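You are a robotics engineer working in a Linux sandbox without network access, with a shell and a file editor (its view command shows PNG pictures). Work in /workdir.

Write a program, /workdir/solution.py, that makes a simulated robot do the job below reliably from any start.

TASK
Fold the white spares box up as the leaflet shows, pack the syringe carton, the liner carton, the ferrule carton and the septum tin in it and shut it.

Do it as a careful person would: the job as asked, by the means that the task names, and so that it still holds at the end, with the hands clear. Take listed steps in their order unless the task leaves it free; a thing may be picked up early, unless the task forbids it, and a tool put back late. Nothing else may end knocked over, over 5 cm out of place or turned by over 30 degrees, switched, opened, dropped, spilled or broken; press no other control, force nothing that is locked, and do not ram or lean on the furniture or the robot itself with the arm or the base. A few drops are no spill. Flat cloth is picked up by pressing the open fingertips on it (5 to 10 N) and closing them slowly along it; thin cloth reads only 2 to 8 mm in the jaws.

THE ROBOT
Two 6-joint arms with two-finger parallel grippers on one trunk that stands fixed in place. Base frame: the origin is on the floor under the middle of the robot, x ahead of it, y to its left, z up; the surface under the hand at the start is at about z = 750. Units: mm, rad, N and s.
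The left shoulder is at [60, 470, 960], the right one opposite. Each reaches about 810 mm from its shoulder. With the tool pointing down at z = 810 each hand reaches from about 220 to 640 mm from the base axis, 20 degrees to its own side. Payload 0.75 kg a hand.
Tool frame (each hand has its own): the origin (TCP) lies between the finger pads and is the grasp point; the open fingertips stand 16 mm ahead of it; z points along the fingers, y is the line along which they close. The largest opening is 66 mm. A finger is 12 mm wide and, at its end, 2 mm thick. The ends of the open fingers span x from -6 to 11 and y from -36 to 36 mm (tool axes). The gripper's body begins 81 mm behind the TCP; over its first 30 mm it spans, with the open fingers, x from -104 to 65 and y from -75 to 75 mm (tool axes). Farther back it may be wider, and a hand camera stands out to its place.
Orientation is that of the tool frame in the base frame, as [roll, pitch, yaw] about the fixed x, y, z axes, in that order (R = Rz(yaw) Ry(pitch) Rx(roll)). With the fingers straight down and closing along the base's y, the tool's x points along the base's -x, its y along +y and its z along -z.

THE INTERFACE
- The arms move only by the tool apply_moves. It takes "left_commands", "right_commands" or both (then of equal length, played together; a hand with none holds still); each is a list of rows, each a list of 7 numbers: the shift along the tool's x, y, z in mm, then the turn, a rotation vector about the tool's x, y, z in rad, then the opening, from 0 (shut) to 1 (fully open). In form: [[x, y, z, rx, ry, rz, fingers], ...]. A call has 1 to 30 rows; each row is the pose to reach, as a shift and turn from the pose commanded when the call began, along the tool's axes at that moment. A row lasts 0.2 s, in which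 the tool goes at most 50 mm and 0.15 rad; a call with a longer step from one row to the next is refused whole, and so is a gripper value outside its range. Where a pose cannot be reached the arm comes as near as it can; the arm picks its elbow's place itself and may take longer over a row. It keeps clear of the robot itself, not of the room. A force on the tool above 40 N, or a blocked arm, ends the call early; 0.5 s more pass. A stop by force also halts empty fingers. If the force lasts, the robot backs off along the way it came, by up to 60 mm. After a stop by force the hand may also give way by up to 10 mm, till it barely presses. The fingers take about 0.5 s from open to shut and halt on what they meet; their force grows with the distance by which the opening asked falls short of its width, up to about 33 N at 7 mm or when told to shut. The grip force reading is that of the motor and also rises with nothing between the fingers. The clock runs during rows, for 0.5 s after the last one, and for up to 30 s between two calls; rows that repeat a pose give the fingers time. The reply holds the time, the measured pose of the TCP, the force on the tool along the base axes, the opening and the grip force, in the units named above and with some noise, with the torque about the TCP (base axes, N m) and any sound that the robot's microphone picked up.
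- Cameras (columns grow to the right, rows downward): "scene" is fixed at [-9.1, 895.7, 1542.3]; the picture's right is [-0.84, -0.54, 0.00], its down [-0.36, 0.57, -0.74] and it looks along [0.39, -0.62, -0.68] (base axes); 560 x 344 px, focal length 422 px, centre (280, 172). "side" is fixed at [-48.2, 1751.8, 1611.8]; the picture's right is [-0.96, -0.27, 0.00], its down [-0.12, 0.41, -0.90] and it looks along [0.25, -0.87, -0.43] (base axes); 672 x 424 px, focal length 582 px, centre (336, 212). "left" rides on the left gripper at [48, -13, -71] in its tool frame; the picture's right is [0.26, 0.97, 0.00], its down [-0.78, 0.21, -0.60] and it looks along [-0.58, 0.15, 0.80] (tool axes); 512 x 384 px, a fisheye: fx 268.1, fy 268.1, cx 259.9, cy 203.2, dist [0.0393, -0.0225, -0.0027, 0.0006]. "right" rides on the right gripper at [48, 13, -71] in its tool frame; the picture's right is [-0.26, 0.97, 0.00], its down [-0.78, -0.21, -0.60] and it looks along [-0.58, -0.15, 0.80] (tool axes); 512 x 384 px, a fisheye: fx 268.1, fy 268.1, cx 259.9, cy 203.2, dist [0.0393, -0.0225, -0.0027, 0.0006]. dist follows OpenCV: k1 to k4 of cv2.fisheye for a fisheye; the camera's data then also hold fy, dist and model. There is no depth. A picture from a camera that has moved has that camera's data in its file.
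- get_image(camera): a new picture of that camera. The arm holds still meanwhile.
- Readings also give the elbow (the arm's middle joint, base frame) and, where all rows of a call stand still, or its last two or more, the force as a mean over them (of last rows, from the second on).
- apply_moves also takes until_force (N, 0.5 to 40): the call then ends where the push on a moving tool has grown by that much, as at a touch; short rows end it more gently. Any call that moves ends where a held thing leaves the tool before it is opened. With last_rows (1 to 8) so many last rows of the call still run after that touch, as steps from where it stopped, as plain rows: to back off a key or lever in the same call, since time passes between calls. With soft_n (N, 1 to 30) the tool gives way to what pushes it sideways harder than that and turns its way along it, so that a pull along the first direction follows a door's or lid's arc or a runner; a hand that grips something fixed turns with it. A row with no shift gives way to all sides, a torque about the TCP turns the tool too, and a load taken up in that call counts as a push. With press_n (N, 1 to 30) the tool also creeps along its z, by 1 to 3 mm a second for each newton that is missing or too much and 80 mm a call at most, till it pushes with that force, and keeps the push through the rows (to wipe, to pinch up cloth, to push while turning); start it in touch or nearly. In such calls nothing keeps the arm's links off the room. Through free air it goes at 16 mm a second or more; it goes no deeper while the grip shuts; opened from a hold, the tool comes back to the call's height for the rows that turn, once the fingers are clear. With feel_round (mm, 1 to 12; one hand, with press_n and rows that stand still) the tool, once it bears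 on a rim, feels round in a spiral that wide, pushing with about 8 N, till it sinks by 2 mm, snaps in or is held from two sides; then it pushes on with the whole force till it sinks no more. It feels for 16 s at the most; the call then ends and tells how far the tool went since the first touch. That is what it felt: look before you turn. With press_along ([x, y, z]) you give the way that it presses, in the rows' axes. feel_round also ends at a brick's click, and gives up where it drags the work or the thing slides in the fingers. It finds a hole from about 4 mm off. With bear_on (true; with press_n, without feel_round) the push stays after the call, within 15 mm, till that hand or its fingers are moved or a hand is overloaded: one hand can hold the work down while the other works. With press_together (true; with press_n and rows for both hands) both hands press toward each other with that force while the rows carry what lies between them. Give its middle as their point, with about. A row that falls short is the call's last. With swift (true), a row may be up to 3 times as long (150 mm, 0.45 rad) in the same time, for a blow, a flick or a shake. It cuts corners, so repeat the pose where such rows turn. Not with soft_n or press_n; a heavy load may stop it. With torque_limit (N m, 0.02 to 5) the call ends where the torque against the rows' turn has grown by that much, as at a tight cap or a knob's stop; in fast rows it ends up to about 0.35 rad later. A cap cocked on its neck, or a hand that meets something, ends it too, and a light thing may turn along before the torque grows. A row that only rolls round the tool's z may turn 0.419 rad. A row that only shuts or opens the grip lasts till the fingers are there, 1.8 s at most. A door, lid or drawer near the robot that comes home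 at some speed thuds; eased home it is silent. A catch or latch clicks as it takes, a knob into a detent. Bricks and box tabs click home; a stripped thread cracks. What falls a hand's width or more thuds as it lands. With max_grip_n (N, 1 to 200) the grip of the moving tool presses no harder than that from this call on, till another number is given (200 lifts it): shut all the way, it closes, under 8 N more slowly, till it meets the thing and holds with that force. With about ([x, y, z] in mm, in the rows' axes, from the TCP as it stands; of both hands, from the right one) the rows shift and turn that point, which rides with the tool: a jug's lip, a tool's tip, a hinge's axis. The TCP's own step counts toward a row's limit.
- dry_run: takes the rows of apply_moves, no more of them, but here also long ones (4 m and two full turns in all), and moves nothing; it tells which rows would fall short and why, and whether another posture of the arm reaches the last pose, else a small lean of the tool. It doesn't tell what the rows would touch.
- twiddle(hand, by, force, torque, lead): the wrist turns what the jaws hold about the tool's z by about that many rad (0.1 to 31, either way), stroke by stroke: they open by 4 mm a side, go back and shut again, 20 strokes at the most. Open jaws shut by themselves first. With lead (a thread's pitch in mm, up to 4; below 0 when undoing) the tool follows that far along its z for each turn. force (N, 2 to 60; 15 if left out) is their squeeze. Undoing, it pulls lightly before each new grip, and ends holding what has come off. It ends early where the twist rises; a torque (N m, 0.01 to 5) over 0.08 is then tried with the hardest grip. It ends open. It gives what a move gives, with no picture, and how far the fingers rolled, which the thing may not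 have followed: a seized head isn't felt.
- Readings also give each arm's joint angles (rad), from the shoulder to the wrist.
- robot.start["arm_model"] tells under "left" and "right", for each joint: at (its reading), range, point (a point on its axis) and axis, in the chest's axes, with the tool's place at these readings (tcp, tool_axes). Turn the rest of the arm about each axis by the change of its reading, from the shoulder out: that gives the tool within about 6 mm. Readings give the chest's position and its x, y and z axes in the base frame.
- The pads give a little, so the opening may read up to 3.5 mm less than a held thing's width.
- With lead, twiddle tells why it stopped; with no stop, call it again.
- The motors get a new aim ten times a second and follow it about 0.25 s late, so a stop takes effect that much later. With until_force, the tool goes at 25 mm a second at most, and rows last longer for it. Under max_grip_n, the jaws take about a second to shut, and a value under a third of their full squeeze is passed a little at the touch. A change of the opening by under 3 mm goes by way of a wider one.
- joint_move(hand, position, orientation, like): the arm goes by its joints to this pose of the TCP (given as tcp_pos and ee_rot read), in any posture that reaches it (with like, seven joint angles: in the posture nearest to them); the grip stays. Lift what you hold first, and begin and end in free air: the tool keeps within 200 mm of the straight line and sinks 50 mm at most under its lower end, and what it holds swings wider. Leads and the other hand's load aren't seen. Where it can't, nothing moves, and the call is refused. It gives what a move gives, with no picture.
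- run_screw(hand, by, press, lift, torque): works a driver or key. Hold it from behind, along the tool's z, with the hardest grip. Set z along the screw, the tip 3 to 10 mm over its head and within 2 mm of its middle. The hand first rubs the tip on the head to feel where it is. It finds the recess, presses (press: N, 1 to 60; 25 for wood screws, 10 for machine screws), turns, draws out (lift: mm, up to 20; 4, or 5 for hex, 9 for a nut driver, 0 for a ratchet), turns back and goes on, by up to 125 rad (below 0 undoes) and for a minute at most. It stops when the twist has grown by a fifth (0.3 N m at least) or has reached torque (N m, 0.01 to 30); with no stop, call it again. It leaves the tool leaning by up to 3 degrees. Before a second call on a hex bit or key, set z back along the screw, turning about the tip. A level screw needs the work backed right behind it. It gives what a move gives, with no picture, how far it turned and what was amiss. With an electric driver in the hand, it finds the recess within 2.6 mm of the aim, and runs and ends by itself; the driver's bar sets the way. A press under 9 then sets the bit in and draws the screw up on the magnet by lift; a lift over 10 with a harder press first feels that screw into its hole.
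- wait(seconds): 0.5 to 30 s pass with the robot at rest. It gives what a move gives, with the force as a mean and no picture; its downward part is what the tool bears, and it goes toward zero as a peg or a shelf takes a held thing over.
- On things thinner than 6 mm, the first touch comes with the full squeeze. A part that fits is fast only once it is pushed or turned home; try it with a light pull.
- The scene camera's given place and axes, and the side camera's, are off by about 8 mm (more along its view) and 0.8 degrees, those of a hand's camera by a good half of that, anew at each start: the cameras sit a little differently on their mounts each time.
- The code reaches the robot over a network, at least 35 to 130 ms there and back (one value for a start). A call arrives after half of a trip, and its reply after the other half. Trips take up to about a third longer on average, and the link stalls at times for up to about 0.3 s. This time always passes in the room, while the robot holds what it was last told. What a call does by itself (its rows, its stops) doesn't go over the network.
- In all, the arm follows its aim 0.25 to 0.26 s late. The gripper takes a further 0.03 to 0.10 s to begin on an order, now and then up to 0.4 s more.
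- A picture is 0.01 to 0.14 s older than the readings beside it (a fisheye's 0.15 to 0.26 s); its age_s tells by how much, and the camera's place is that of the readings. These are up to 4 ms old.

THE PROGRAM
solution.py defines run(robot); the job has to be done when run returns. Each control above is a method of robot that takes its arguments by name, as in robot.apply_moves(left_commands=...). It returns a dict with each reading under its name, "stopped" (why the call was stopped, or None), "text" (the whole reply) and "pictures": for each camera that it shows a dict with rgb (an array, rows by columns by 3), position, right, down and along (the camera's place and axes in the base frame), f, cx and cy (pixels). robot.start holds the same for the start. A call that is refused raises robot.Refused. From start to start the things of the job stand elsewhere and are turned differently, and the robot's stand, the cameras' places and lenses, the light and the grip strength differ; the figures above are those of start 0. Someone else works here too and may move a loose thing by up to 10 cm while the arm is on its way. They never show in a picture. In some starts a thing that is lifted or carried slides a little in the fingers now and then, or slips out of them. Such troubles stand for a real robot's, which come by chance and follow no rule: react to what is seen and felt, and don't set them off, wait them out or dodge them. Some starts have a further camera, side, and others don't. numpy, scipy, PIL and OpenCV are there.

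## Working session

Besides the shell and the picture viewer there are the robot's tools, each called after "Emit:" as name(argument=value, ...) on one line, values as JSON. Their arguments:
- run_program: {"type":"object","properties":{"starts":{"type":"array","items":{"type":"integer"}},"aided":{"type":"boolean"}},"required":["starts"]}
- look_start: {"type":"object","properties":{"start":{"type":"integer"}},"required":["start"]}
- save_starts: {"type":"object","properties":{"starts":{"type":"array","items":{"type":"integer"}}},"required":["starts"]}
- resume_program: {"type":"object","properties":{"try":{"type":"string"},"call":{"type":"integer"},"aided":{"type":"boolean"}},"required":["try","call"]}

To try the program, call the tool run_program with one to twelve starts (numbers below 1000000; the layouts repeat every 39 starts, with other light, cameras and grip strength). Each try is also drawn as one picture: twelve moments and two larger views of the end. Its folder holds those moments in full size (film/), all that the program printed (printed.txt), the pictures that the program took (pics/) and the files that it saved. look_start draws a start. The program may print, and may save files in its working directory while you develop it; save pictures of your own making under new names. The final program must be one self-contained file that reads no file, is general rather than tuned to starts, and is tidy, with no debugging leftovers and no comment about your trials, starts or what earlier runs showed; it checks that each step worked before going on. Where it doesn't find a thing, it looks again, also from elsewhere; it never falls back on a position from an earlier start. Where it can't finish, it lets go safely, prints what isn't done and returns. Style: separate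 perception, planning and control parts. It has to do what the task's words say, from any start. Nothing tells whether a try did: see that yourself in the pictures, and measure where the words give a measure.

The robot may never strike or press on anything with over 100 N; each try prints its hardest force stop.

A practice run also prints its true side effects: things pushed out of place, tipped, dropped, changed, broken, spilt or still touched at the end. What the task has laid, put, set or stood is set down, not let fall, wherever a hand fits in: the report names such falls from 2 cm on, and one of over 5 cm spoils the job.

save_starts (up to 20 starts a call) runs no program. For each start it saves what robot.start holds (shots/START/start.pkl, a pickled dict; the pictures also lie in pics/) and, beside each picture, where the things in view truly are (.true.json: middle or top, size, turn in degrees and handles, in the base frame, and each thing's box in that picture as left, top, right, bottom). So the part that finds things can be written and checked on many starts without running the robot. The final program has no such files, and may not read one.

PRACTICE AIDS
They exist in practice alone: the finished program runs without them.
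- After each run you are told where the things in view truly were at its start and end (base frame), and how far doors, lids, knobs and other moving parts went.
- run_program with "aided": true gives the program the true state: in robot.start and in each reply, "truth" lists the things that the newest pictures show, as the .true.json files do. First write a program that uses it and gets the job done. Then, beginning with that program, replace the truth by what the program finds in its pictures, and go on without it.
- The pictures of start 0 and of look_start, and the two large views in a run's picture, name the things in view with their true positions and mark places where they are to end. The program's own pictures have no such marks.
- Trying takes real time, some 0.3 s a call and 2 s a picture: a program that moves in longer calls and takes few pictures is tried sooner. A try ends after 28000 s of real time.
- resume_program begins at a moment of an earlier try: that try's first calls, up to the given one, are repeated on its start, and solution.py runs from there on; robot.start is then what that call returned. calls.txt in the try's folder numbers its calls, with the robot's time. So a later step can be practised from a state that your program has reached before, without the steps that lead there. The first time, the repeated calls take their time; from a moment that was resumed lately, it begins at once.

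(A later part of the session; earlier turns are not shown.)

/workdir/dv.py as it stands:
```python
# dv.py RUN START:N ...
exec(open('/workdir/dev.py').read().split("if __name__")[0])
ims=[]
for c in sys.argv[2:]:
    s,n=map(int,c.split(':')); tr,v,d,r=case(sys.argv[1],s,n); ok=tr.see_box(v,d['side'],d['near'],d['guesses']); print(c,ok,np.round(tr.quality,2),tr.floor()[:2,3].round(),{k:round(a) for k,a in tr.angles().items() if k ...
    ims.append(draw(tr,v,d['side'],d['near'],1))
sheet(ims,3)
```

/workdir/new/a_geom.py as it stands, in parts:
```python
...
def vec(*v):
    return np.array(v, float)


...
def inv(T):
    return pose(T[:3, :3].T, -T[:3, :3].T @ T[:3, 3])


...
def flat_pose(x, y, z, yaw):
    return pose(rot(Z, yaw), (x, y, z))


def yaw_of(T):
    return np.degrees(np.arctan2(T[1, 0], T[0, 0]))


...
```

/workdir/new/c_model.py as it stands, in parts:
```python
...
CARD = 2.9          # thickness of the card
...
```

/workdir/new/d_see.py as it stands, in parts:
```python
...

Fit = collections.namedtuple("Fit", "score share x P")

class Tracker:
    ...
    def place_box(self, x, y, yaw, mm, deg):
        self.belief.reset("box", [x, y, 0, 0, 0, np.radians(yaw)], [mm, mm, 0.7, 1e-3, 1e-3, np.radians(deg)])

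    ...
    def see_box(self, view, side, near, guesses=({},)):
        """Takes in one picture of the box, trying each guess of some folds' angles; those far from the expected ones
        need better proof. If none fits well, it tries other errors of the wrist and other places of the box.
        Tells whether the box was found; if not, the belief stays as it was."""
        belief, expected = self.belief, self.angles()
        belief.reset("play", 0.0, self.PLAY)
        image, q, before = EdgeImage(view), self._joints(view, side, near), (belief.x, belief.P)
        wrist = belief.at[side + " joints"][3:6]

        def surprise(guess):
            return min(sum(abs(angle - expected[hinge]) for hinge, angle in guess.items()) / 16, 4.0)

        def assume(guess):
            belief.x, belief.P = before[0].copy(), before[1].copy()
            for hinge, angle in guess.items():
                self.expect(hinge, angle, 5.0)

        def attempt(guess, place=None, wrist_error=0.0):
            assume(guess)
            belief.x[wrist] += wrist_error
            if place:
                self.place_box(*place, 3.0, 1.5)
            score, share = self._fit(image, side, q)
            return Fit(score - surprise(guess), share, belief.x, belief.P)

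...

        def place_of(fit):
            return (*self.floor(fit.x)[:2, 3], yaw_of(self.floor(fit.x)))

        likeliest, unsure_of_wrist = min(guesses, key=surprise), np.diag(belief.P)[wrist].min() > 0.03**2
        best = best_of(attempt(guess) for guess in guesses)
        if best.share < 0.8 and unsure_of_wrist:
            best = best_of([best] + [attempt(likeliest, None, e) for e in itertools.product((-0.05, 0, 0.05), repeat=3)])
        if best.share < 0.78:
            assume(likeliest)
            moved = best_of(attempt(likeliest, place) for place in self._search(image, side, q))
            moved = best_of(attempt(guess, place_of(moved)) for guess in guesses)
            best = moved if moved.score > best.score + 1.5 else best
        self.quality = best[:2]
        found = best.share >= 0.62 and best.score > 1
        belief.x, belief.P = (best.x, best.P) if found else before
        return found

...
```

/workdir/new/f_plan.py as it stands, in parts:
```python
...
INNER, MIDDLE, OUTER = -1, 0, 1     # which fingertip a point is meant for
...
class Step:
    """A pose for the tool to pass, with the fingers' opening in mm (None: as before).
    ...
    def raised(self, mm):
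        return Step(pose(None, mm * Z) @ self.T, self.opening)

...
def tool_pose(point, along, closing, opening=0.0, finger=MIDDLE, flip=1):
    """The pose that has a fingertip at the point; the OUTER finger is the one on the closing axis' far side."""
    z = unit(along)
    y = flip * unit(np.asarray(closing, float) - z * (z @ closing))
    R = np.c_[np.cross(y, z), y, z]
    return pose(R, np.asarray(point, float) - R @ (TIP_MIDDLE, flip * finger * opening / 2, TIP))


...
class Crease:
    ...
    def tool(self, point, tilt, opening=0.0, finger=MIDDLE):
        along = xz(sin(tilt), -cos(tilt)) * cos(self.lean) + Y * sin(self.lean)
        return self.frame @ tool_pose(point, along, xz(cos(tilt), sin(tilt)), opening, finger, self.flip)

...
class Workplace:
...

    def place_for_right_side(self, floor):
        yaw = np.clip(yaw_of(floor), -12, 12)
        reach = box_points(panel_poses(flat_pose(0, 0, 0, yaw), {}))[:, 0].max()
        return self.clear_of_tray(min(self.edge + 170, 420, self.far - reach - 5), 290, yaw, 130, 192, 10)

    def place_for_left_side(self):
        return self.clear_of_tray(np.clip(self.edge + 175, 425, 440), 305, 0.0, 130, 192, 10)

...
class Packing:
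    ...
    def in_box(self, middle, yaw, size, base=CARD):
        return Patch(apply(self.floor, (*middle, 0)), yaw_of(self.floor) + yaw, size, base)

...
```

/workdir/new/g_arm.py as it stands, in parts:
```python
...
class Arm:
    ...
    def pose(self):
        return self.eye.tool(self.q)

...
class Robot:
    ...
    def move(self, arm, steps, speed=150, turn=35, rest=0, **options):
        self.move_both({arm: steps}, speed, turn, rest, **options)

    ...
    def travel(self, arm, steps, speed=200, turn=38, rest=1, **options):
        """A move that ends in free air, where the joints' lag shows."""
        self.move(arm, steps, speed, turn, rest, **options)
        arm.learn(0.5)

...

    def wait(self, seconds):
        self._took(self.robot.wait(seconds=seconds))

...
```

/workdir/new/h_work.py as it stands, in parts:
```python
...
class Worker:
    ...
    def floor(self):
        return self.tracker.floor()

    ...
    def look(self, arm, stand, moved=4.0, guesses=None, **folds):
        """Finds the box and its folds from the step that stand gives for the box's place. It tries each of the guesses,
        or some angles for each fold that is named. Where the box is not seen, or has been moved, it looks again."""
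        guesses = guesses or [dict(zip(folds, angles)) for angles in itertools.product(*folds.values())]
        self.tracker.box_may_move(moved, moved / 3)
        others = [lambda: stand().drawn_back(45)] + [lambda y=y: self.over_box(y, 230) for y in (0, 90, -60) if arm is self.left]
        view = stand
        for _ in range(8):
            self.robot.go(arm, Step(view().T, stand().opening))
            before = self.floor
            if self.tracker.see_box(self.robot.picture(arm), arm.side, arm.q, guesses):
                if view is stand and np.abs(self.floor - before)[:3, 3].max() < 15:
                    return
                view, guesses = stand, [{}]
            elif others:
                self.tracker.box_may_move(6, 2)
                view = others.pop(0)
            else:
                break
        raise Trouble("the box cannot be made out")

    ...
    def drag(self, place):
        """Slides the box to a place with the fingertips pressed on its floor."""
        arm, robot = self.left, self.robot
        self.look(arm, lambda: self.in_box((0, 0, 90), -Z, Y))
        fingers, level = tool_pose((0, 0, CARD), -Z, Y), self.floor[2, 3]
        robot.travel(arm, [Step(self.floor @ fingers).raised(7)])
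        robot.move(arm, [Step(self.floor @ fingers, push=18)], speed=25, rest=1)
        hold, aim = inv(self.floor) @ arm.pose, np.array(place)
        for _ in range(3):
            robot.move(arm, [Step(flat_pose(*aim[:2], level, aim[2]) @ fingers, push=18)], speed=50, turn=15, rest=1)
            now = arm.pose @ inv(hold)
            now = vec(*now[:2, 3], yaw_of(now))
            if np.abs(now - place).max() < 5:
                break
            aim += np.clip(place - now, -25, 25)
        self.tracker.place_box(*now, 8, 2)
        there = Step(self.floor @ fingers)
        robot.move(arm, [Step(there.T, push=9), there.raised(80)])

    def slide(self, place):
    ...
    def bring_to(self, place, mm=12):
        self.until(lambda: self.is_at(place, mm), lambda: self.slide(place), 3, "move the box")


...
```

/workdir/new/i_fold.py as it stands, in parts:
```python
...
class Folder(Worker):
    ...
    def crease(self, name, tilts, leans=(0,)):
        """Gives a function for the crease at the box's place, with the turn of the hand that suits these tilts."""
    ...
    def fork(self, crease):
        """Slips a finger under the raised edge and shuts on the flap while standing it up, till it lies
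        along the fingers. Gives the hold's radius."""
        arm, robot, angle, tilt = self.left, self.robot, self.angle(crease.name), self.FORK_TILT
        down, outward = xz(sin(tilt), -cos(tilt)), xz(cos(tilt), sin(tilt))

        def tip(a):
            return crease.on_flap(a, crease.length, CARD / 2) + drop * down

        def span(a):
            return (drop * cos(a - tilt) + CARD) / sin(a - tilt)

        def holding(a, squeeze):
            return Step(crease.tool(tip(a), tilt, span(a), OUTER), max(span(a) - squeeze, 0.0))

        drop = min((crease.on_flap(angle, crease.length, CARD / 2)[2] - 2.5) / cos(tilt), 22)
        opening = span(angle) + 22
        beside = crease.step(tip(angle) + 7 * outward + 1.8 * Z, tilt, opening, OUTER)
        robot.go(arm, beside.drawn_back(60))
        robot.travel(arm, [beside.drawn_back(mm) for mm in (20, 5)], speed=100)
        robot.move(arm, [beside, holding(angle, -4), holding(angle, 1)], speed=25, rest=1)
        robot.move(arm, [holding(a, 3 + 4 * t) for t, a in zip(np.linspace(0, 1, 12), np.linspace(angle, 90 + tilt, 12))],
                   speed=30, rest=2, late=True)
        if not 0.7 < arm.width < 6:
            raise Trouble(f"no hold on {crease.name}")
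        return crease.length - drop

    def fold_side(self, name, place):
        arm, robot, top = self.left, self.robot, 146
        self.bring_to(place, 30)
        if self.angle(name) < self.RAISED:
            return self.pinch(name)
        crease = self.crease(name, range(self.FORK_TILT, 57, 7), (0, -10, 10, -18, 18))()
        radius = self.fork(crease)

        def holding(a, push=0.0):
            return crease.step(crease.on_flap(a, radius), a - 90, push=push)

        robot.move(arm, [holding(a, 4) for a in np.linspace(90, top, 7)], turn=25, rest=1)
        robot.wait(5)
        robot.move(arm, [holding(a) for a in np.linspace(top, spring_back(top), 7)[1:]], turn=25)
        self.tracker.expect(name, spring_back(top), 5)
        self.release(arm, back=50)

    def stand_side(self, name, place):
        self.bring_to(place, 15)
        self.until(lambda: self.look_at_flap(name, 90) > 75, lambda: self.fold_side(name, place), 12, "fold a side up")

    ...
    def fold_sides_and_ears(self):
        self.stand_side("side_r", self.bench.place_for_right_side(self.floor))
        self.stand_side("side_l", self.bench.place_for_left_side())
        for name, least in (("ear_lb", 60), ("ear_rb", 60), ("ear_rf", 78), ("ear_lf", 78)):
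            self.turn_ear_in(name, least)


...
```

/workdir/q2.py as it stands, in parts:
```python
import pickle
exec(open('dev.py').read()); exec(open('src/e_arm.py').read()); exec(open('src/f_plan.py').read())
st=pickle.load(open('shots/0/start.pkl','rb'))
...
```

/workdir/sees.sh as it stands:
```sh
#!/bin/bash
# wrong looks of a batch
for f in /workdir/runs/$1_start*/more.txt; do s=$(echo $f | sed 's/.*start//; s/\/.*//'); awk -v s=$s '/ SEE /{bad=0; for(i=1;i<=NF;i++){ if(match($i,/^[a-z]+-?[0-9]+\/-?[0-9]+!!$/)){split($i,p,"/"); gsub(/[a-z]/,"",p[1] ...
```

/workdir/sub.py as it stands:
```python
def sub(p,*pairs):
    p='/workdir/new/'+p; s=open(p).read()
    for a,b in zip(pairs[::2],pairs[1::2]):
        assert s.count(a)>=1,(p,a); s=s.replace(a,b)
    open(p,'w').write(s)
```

```bash
cd /workdir; python3 - <<'EOF'
from sub import sub
sub('i_fold.py','''            return Step(crease.tool(tip(a), tilt, span(a), OUTER), max(span(a) - squeeze, 0.0))
''','''            return Step(crease.tool(tip(a), tilt, span(a), OUTER), max(span(a) - squeeze, 0.0), np.interp(a, (38, 60), (0, 5)))
''','''                   speed=30, rest=2, late=True)
        if not 0.7 < arm.width < 6:''','''                   speed=30, rest=2, late=True)
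        for _ in range(3):
            if arm.width > 3.5:
                robot.grip_anew(arm)
        if not 0.7 < arm.width < 6:''',
'''        self.bring_to(place, 30)
''','''        self.bring_to(place(), 30)
''','''        self.bring_to(place, 15)
''','''        self.bring_to(place(), 15)
''','''self.stand_side("side_r", self.bench.place_for_right_side(self.floor))''','''self.stand_side("side_r", lambda: self.bench.place_for_right_side(yaw_of(self.floor)))''',
'''self.bench.place_for_left_side())''','''self.bench.place_for_left_side)''')
sub('f_plan.py','''    def place_for_right_side(self, floor):
        yaw = np.clip(yaw_of(floor), -12, 12)
''','''    def place_for_right_side(self, yaw):
        """The flat blank can be dragged, but not turned."""
''','min(self.edge + 170, 420, self.far - reach - 5)','min(min(self.edge + 170, 420) + max(yaw - 12, 0), self.far - reach - 5)')
sub('g_arm.py','''    def wait(self, seconds):''','''    def grip_anew(self, arm):
        """Shut fingers halt on what they first meet; if that has yielded since, they must ease off to shut further."""
        self.move(arm, [Step(arm.aim.T, opening, arm.aim.push) for opening in (arm.width + 0.5, 0)], rest=2)

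    def wait(self, seconds):''')
sub('h_work.py','''                view, guesses = stand, [{}]
''','''                view = stand
''','''        fingers, level = tool_pose((0, 0, CARD), -Z, Y), self.floor[2, 3]
        robot.travel(arm, [Step(self.floor @ fingers).raised(7)])
        robot.move(arm, [Step(self.floor @ fingers, push=18)], speed=25, rest=1)
        hold, aim = inv(self.floor) @ arm.pose, np.array(place)
        for _ in range(3):
            robot.move(arm, [Step(flat_pose(*aim[:2], level, aim[2]) @ fingers, push=18)], speed=50, turn=15, rest=1)
            now = arm.pose @ inv(hold)
            now = vec(*now[:2, 3], yaw_of(now))
            if np.abs(now - place).max() < 5:
                break
            aim += np.clip(place - now, -25, 25)
        self.tracker.place_box(*now, 8, 2)
        there = Step(self.floor @ fingers)
        robot.move(arm, [Step(there.T, push=9), there.raised(80)])
''','''        robot.travel(arm, [self.in_box((0, 0, CARD + 7), -Z, Y)])
        robot.move(arm, [self.in_box((0, 0, CARD), -Z, Y, push=18)], speed=25, rest=1)
        start, shift = arm.pose[:2, 3], place[:2] - self.floor[:2, 3]
        aim = arm.aim.T
        for _ in range(3):
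            short = np.r_[shift - (arm.pose[:2, 3] - start), 0]
            if np.abs(short).max() > 5:
                aim = pose(None, short) @ aim
                robot.move(arm, [Step(aim, push=18)], speed=50, rest=1)
        self.tracker.place_box(*self.floor[:2, 3] + arm.pose[:2, 3] - start, yaw_of(self.floor), 8, 2)
        robot.move(arm, [self.in_box((0, 0, CARD), -Z, Y, push=9), self.in_box((0, 0, 80), -Z, Y)])
''','''"""Slides the box to a place with the fingertips pressed on its floor."""''','''"""Shifts the box to a place with the fingertips pressed on its floor."""''')
sub('d_see.py','''        if best.share < 0.78:
            assume(likeliest)''','''        if best.share < 0.78 or best.surprise > 1.5:
            assume(likeliest)''','''Fit = collections.namedtuple("Fit", "score share x P")''','''Fit = collections.namedtuple("Fit", "score share surprise x P")''',
'''Fit(score - surprise(guess), share, belief.x, belief.P)''','''Fit(score - surprise(guess), share, surprise(guess), belief.x, belief.P)''',
'''need better proof. If none fits well, it tries''','''need better proof. If no likely one fits well, it tries''')
EOF
./mk; python3 dv.py 089 234:158 255:126 271:172 2>&1 | tail -5; ./sees.sh 089 40 | grep -E "^(234|255|271)" | head -4; HIDE='sl sr rf lf t i' SKIP=go ./tq 089 236 674 720
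```

```text
ok
  File "/workdir/dv.py", line 5, in <module>
    s,n=map(int,c.split(':')); tr,v,d,r=case(sys.argv[1],s,n); ok=tr.see_box(v,d['side'],d['near'],d['guesses']); print(c,ok,np.round(tr.quality,2),tr.floor()[:2,3].round(),{k:round(a) for k,a in tr.angles().items() if k in d['guesses'][0]})
                                        ~~~~^^^^^^^^^^^^^^^^^
  File "<string>", line 11, in case
FileNotFoundError: [Errno 2] No such file or directory: '/workdir/runs/089_start234/see_158.pkl'
234 214 look_at_flap l ok 8 0.97 2.0s d(-6,1,y-1) sl80/24!!
234 216 look_at_flap l ok 16 0.98 0.2s d(-4,2,y-0) sl80/24!!
234 218 take l ok 13 0.86 0.2s d(-2,2,y-1) sl80/24!!
234 228 take l ok 15 0.95 0.3s d(-2,2,y-0) sl80/24!!
674 THING syri [389. 185.] y169 w30 m1.4 [-1.  1.] z763 tilt0 [ -0. -33.]
674 THING line [359. 233.] y178 w36 m0.6 [-2.  1.] z762 tilt0 [-38.   9.]
674 THING ferr [402. 270.] y172 w36 m1.5 [-1.  3.] z762 tilt0 [-1. 52.]
674 THING sept [442. 224.] y94 w44 m0.2 [-1.  2.] z763 tilt0 [46. 14.]
STATE pack call 674 1448s cpu 171 real 1720
676 SEE close l 23 0.82 d(0,3,y-0) t83/78!! i95/101!!
679 close R(0,-99,44 w66 F6) @396,215,0,y-10 
680 close L(-3,-20,217 w66 F-1) R(1,-86,43 w66 F5) 
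682 close L(1,71,66 w66 F-4) @397,218,2,y-10 b91 l37
683 close L(10,75,70 w65 F12) R(7,-88,41 w66 F7) @403,213,0,y-11 l39 wr87 lb107 rb107
684 close L(7,60,71 w66 F5) R(-6,-126,108 w66 F-7) @395,196,0,y-13 l36 lb101 rb101
685 close R(0,-88,119 w66 F1) lb100
686 close R(-0,-62,83 w66 F3) l37
687 close L(7,57,69 w66 F10) R(-1,-61,72 w66 F6) @395,190,0,y-13 l39 rb100
688 close R(-1,-61,65 w66 F5) @395,182,0,y-13 
689 close R(-7,-95,108 w66 F-8) 
690 close L(11,53,67 w66 F17) @395,174,0,y-13 
691 close R(-1,-67,79 w66 F3) 
692 close R(-2,-68,45 w66 F6) 
693 close L(-2,83,158 w66 F-8) @387,147,0,y-11 b62 l22 fl55
694 close R(-7,-106,138 w66 F-4) wr85
695 wait L(0,83,161 w66 F-5) 
697 SEE is_shut l 11 0.83 d(33,184,y0) t83/78!! i95/102!! b88/62?!! l87/19!! fl54/55 lb93/100?!! rb94/100?!! wr90/85!!
699 SEE is_shut l 4 0.62 d(7,48,y0) t83/78!! i95/102!! b90/62?!! l85/19!! lb92/100?!! rb94/100?!! wr90/85!!
701 SEE is_shut l FAIL 2 0.53 d(7,48,y0) t83/78!! i95/102!! b90/62?!! l85/19!! lb92/100?!! rb94/100?!! wr90/85!!
703 SEE is_shut l 9 0.79 d(5,36,y0) t83/78!! i95/102!! b91/62?!! l86/19?!! wr90/85?!!
705 SEE is_shut l 9 0.85 d(6,36,y0) t83/78!! i95/102!! b91/62?!! l86/19!! wr90/85!!
STATE shut call 705 1530s cpu 184 real 1833
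DONE
```

```bash
cd /workdir; wc -l new/*.py; cat new/j_lid.py
```

```text
   146 new/a_geom.py
    79 new/b_kin.py
    91 new/c_model.py
   495 new/d_see.py
   135 new/e_bench.py
   360 new/f_plan.py
   225 new/g_arm.py
   196 new/h_work.py
   296 new/i_fold.py
   141 new/j_lid.py
   163 new/k_pack.py
    11 new/y_job.py
    97 new/z_dev.py
  2435 total


class Lid(Folder):
    """The right hand holds the box by its front wall while the left one raises the back, creases the lid and shuts it."""

    def pin_box(self):
        def on_ridge(x, z, push=0.0):
            return Crease(self.floor, "front", -1, along=-55).step(xz(x, z), SLANT, 0.5, push=push)

        if not self.right.aim.push:
            self.bring_to(self.bench.place_for_lid(), 25)
            self.robot.go(self.right, on_ridge(20, 110))
            self.robot.travel(self.right, [on_ridge(-15, 64)], speed=80)
            self.robot.move(self.right, [on_ridge(-15, 53, 15)], speed=25, rest=1)

    def unpin_box(self):
        self.robot.move(self.right, [self.right.aim.raised(12), self.right.aim.raised(30).drawn_back(40)], speed=80)

    def see(self, **folds):
        self.look(self.left, lambda: self.in_box((0, 215, 260), (0, -0.4, -1), Y), **folds)

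    def square_ear(self, name):
        """The back wall only stands upright if the ears are out of its way."""
        def turn():
            self.pin_box()
            self.roll(name, 160, 5, 95)

        self.until(lambda: self.look_at_ear(name) > 88, turn, 3, "turn a back ear in")

    def lift_by_flap(self):
        arm, robot = self.left, self.robot
        upright = ({"back": 45, "lid": 30, "flap": 20}, {"back": 88, "lid": 35, "flap": 0})
        resting = {"back": 44, "lid": 16, "flap": 20}

        def pinch():
            self.pin_box()
            self.pinch("flap")

        self.pin_box()
        if self.angle("back") > 6:
            grip = self.take("flap", lambda grip: [grip.step()] + grip.path(*upright))
            steps = grip.path(*upright)
        else:
            self.until(lambda: self.look_at_flap("flap", 60) > self.RAISED, pinch, 8, "lift the lid's flap")
            self.pin_box()
            self.fork(self.crease("flap", range(-20, 51, 10))())
            grip = Grip.taken(self.floor, {**self.tracker.angles(), "back": 0, "lid": 0, "flap": 90 + self.FORK_TILT}, "flap", arm.aim.T)
            steps = grip.path({"flap": 88}, {"back": 5, "lid": 18, "flap": 67}, *upright)
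        robot.move(arm, steps, speed=80, turn=20, rest=1, carrying=True)
        robot.wait(4)
        robot.move(arm, Grip(grip.floor, upright[1], "flap", grip.held).path(resting), speed=80, turn=25, rest=1)
        for name, angle in resting.items():
            self.tracker.expect(name, angle, 5)
        self.release(arm, 30)

    def raise_back(self):
        def raised():
            self.see(back=(40, 25, 12, 0), lid=(12, 0), flap=(20, 45))
            return self.angle("back") > 33

        for name in ("ear_lb", "ear_rb"):
            self.square_ear(name)
        self.until(raised, self.lift_by_flap, 4, "raise the back wall", act_first=True)

    def fold_wing(self, name):
        tops = iter((160, 163, 166, 168))

        def folded():
            self.see(**{name: (90, 75, 60, 40, 20, 0), "flap": (-5, 15)})
            return self.angle(name) > 86

        def fold():
            self.pin_box()
            self.roll(name, next(tops), 5, 92)

        self.until(folded, fold, 4, "fold a wing in", act_first=True)

    def fold_flap(self):
        """The flap is to stay springy, for it holds the lid shut by pressing on the front wall."""
        def folded():
            self.see(flap=(55, 40, 20, 0))
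            return self.angle("flap") > 44

        def fold():
            self.pin_box()
            back = self.angle("back")
            bent, resting = {"back": back - 15, "flap": 100}, {"back": back, "flap": 55}
            grip = self.take("flap", lambda grip: [grip.step()] + grip.path(bent))
            self.robot.move(self.left, grip.path(bent), rest=1)
            self.robot.wait(3)
            self.robot.move(self.left, Grip(grip.floor, {**grip.angles, **bent}, "flap", grip.held).path(resting))
            self.tracker.expect("flap", 55, 5)
            self.release(self.left, 30)

        self.until(folded, fold, 3, "fold the lid's flap", act_first=True)

    def fold_wings_and_flap(self):
        for name in ("wing_l", "wing_r"):
            self.fold_wing(name)
        self.fold_flap()
        self.unpin_box()
        self.park(self.right)

    def close(self):
        """The left hand pushes the back up and the lid over from behind; the right hand backs the box,
        tucks the flap in behind the front wall and presses the lid down."""
        left, right, robot = self.left, self.right, self.robot
        self.look(left, lambda: self.in_box((0, -20, 215), -Z, Y))
        plan = Closing(self.floor, self.tracker.angles())
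        if min(self.bench.ease(right, [plan.in_front(-62, 56)]), self.bench.ease(left, plan.pushing_up())) < 0.2:
            self.bring_to(self.bench.place_for_closing())
            plan = Closing(self.floor, self.tracker.angles())
        robot.go(right, plan.in_front(-110, 100, 45))
        robot.travel(right, [plan.in_front(-100, 42, 45)], speed=80)
        robot.travel(right, [plan.in_front(-86.5, 42, 45)], speed=40)
        steps = plan.pushing_up()
        robot.go(left, steps[0])
        robot.move(left, steps[1:-2], speed=65, rest=1)
        robot.move(left, steps[-2:], speed=40, turn=15, rest=1)
        robot.move(right, [plan.in_front(-125, 55), plan.in_front(-130, 100)], speed=80, rest=1)
        robot.travel(right, [plan.on_flap(64, self.angle("flap"), 8)], speed=60)
        robot.move(right, [plan.on_flap(64, 70), plan.in_front(-75, 86), plan.in_front(-62, 82)], speed=25, rest=1)
        for y, z, tilt in ((-61, 72, 33), (-62, 63, 27)):
            robot.move_both({right: [plan.in_front(y, z)], left: [plan.behind(84, 35, tilt)]}, speed=15, turn=10, rest=1)
        robot.move(right, [plan.in_front(-85, 68), plan.in_front(-100, 100)], speed=40)
        robot.move(left, [plan.behind(84, 35, 20), plan.behind(83, 35, 17)], speed=40, turn=15, rest=1)
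        robot.move(right, [plan.in_front(-66, 80)], speed=60)
        robot.move(right, [plan.in_front(-66, 56, push=9)], speed=25, rest=2)
        robot.move(left, [plan.behind(83, 35, 25), plan.behind(100, 40, 35), plan.behind(110, 140, 35)], speed=50, turn=20)
        robot.move(right, [plan.in_front(-66, 68), plan.in_front(-110, 130)], speed=40)

    def shut(self):
        def is_shut():
            self.robot.wait(4)
            self.tracker.expect("back", 88, 3)
            self.tracker.expect("lid", 93, 3)
            self.look(self.left, lambda: self.in_box((0, 40, 230), (-0.25, 0, -1), Y), 8.0,
                      back=(88, 50), lid=(93, 75, 50, 25), flap=(85, 55))
            return self.angle("back") > 82 and self.angle("back") + self.angle("lid") > 176

        self.until(is_shut, self.close, 4, "shut the lid", act_first=True)
```

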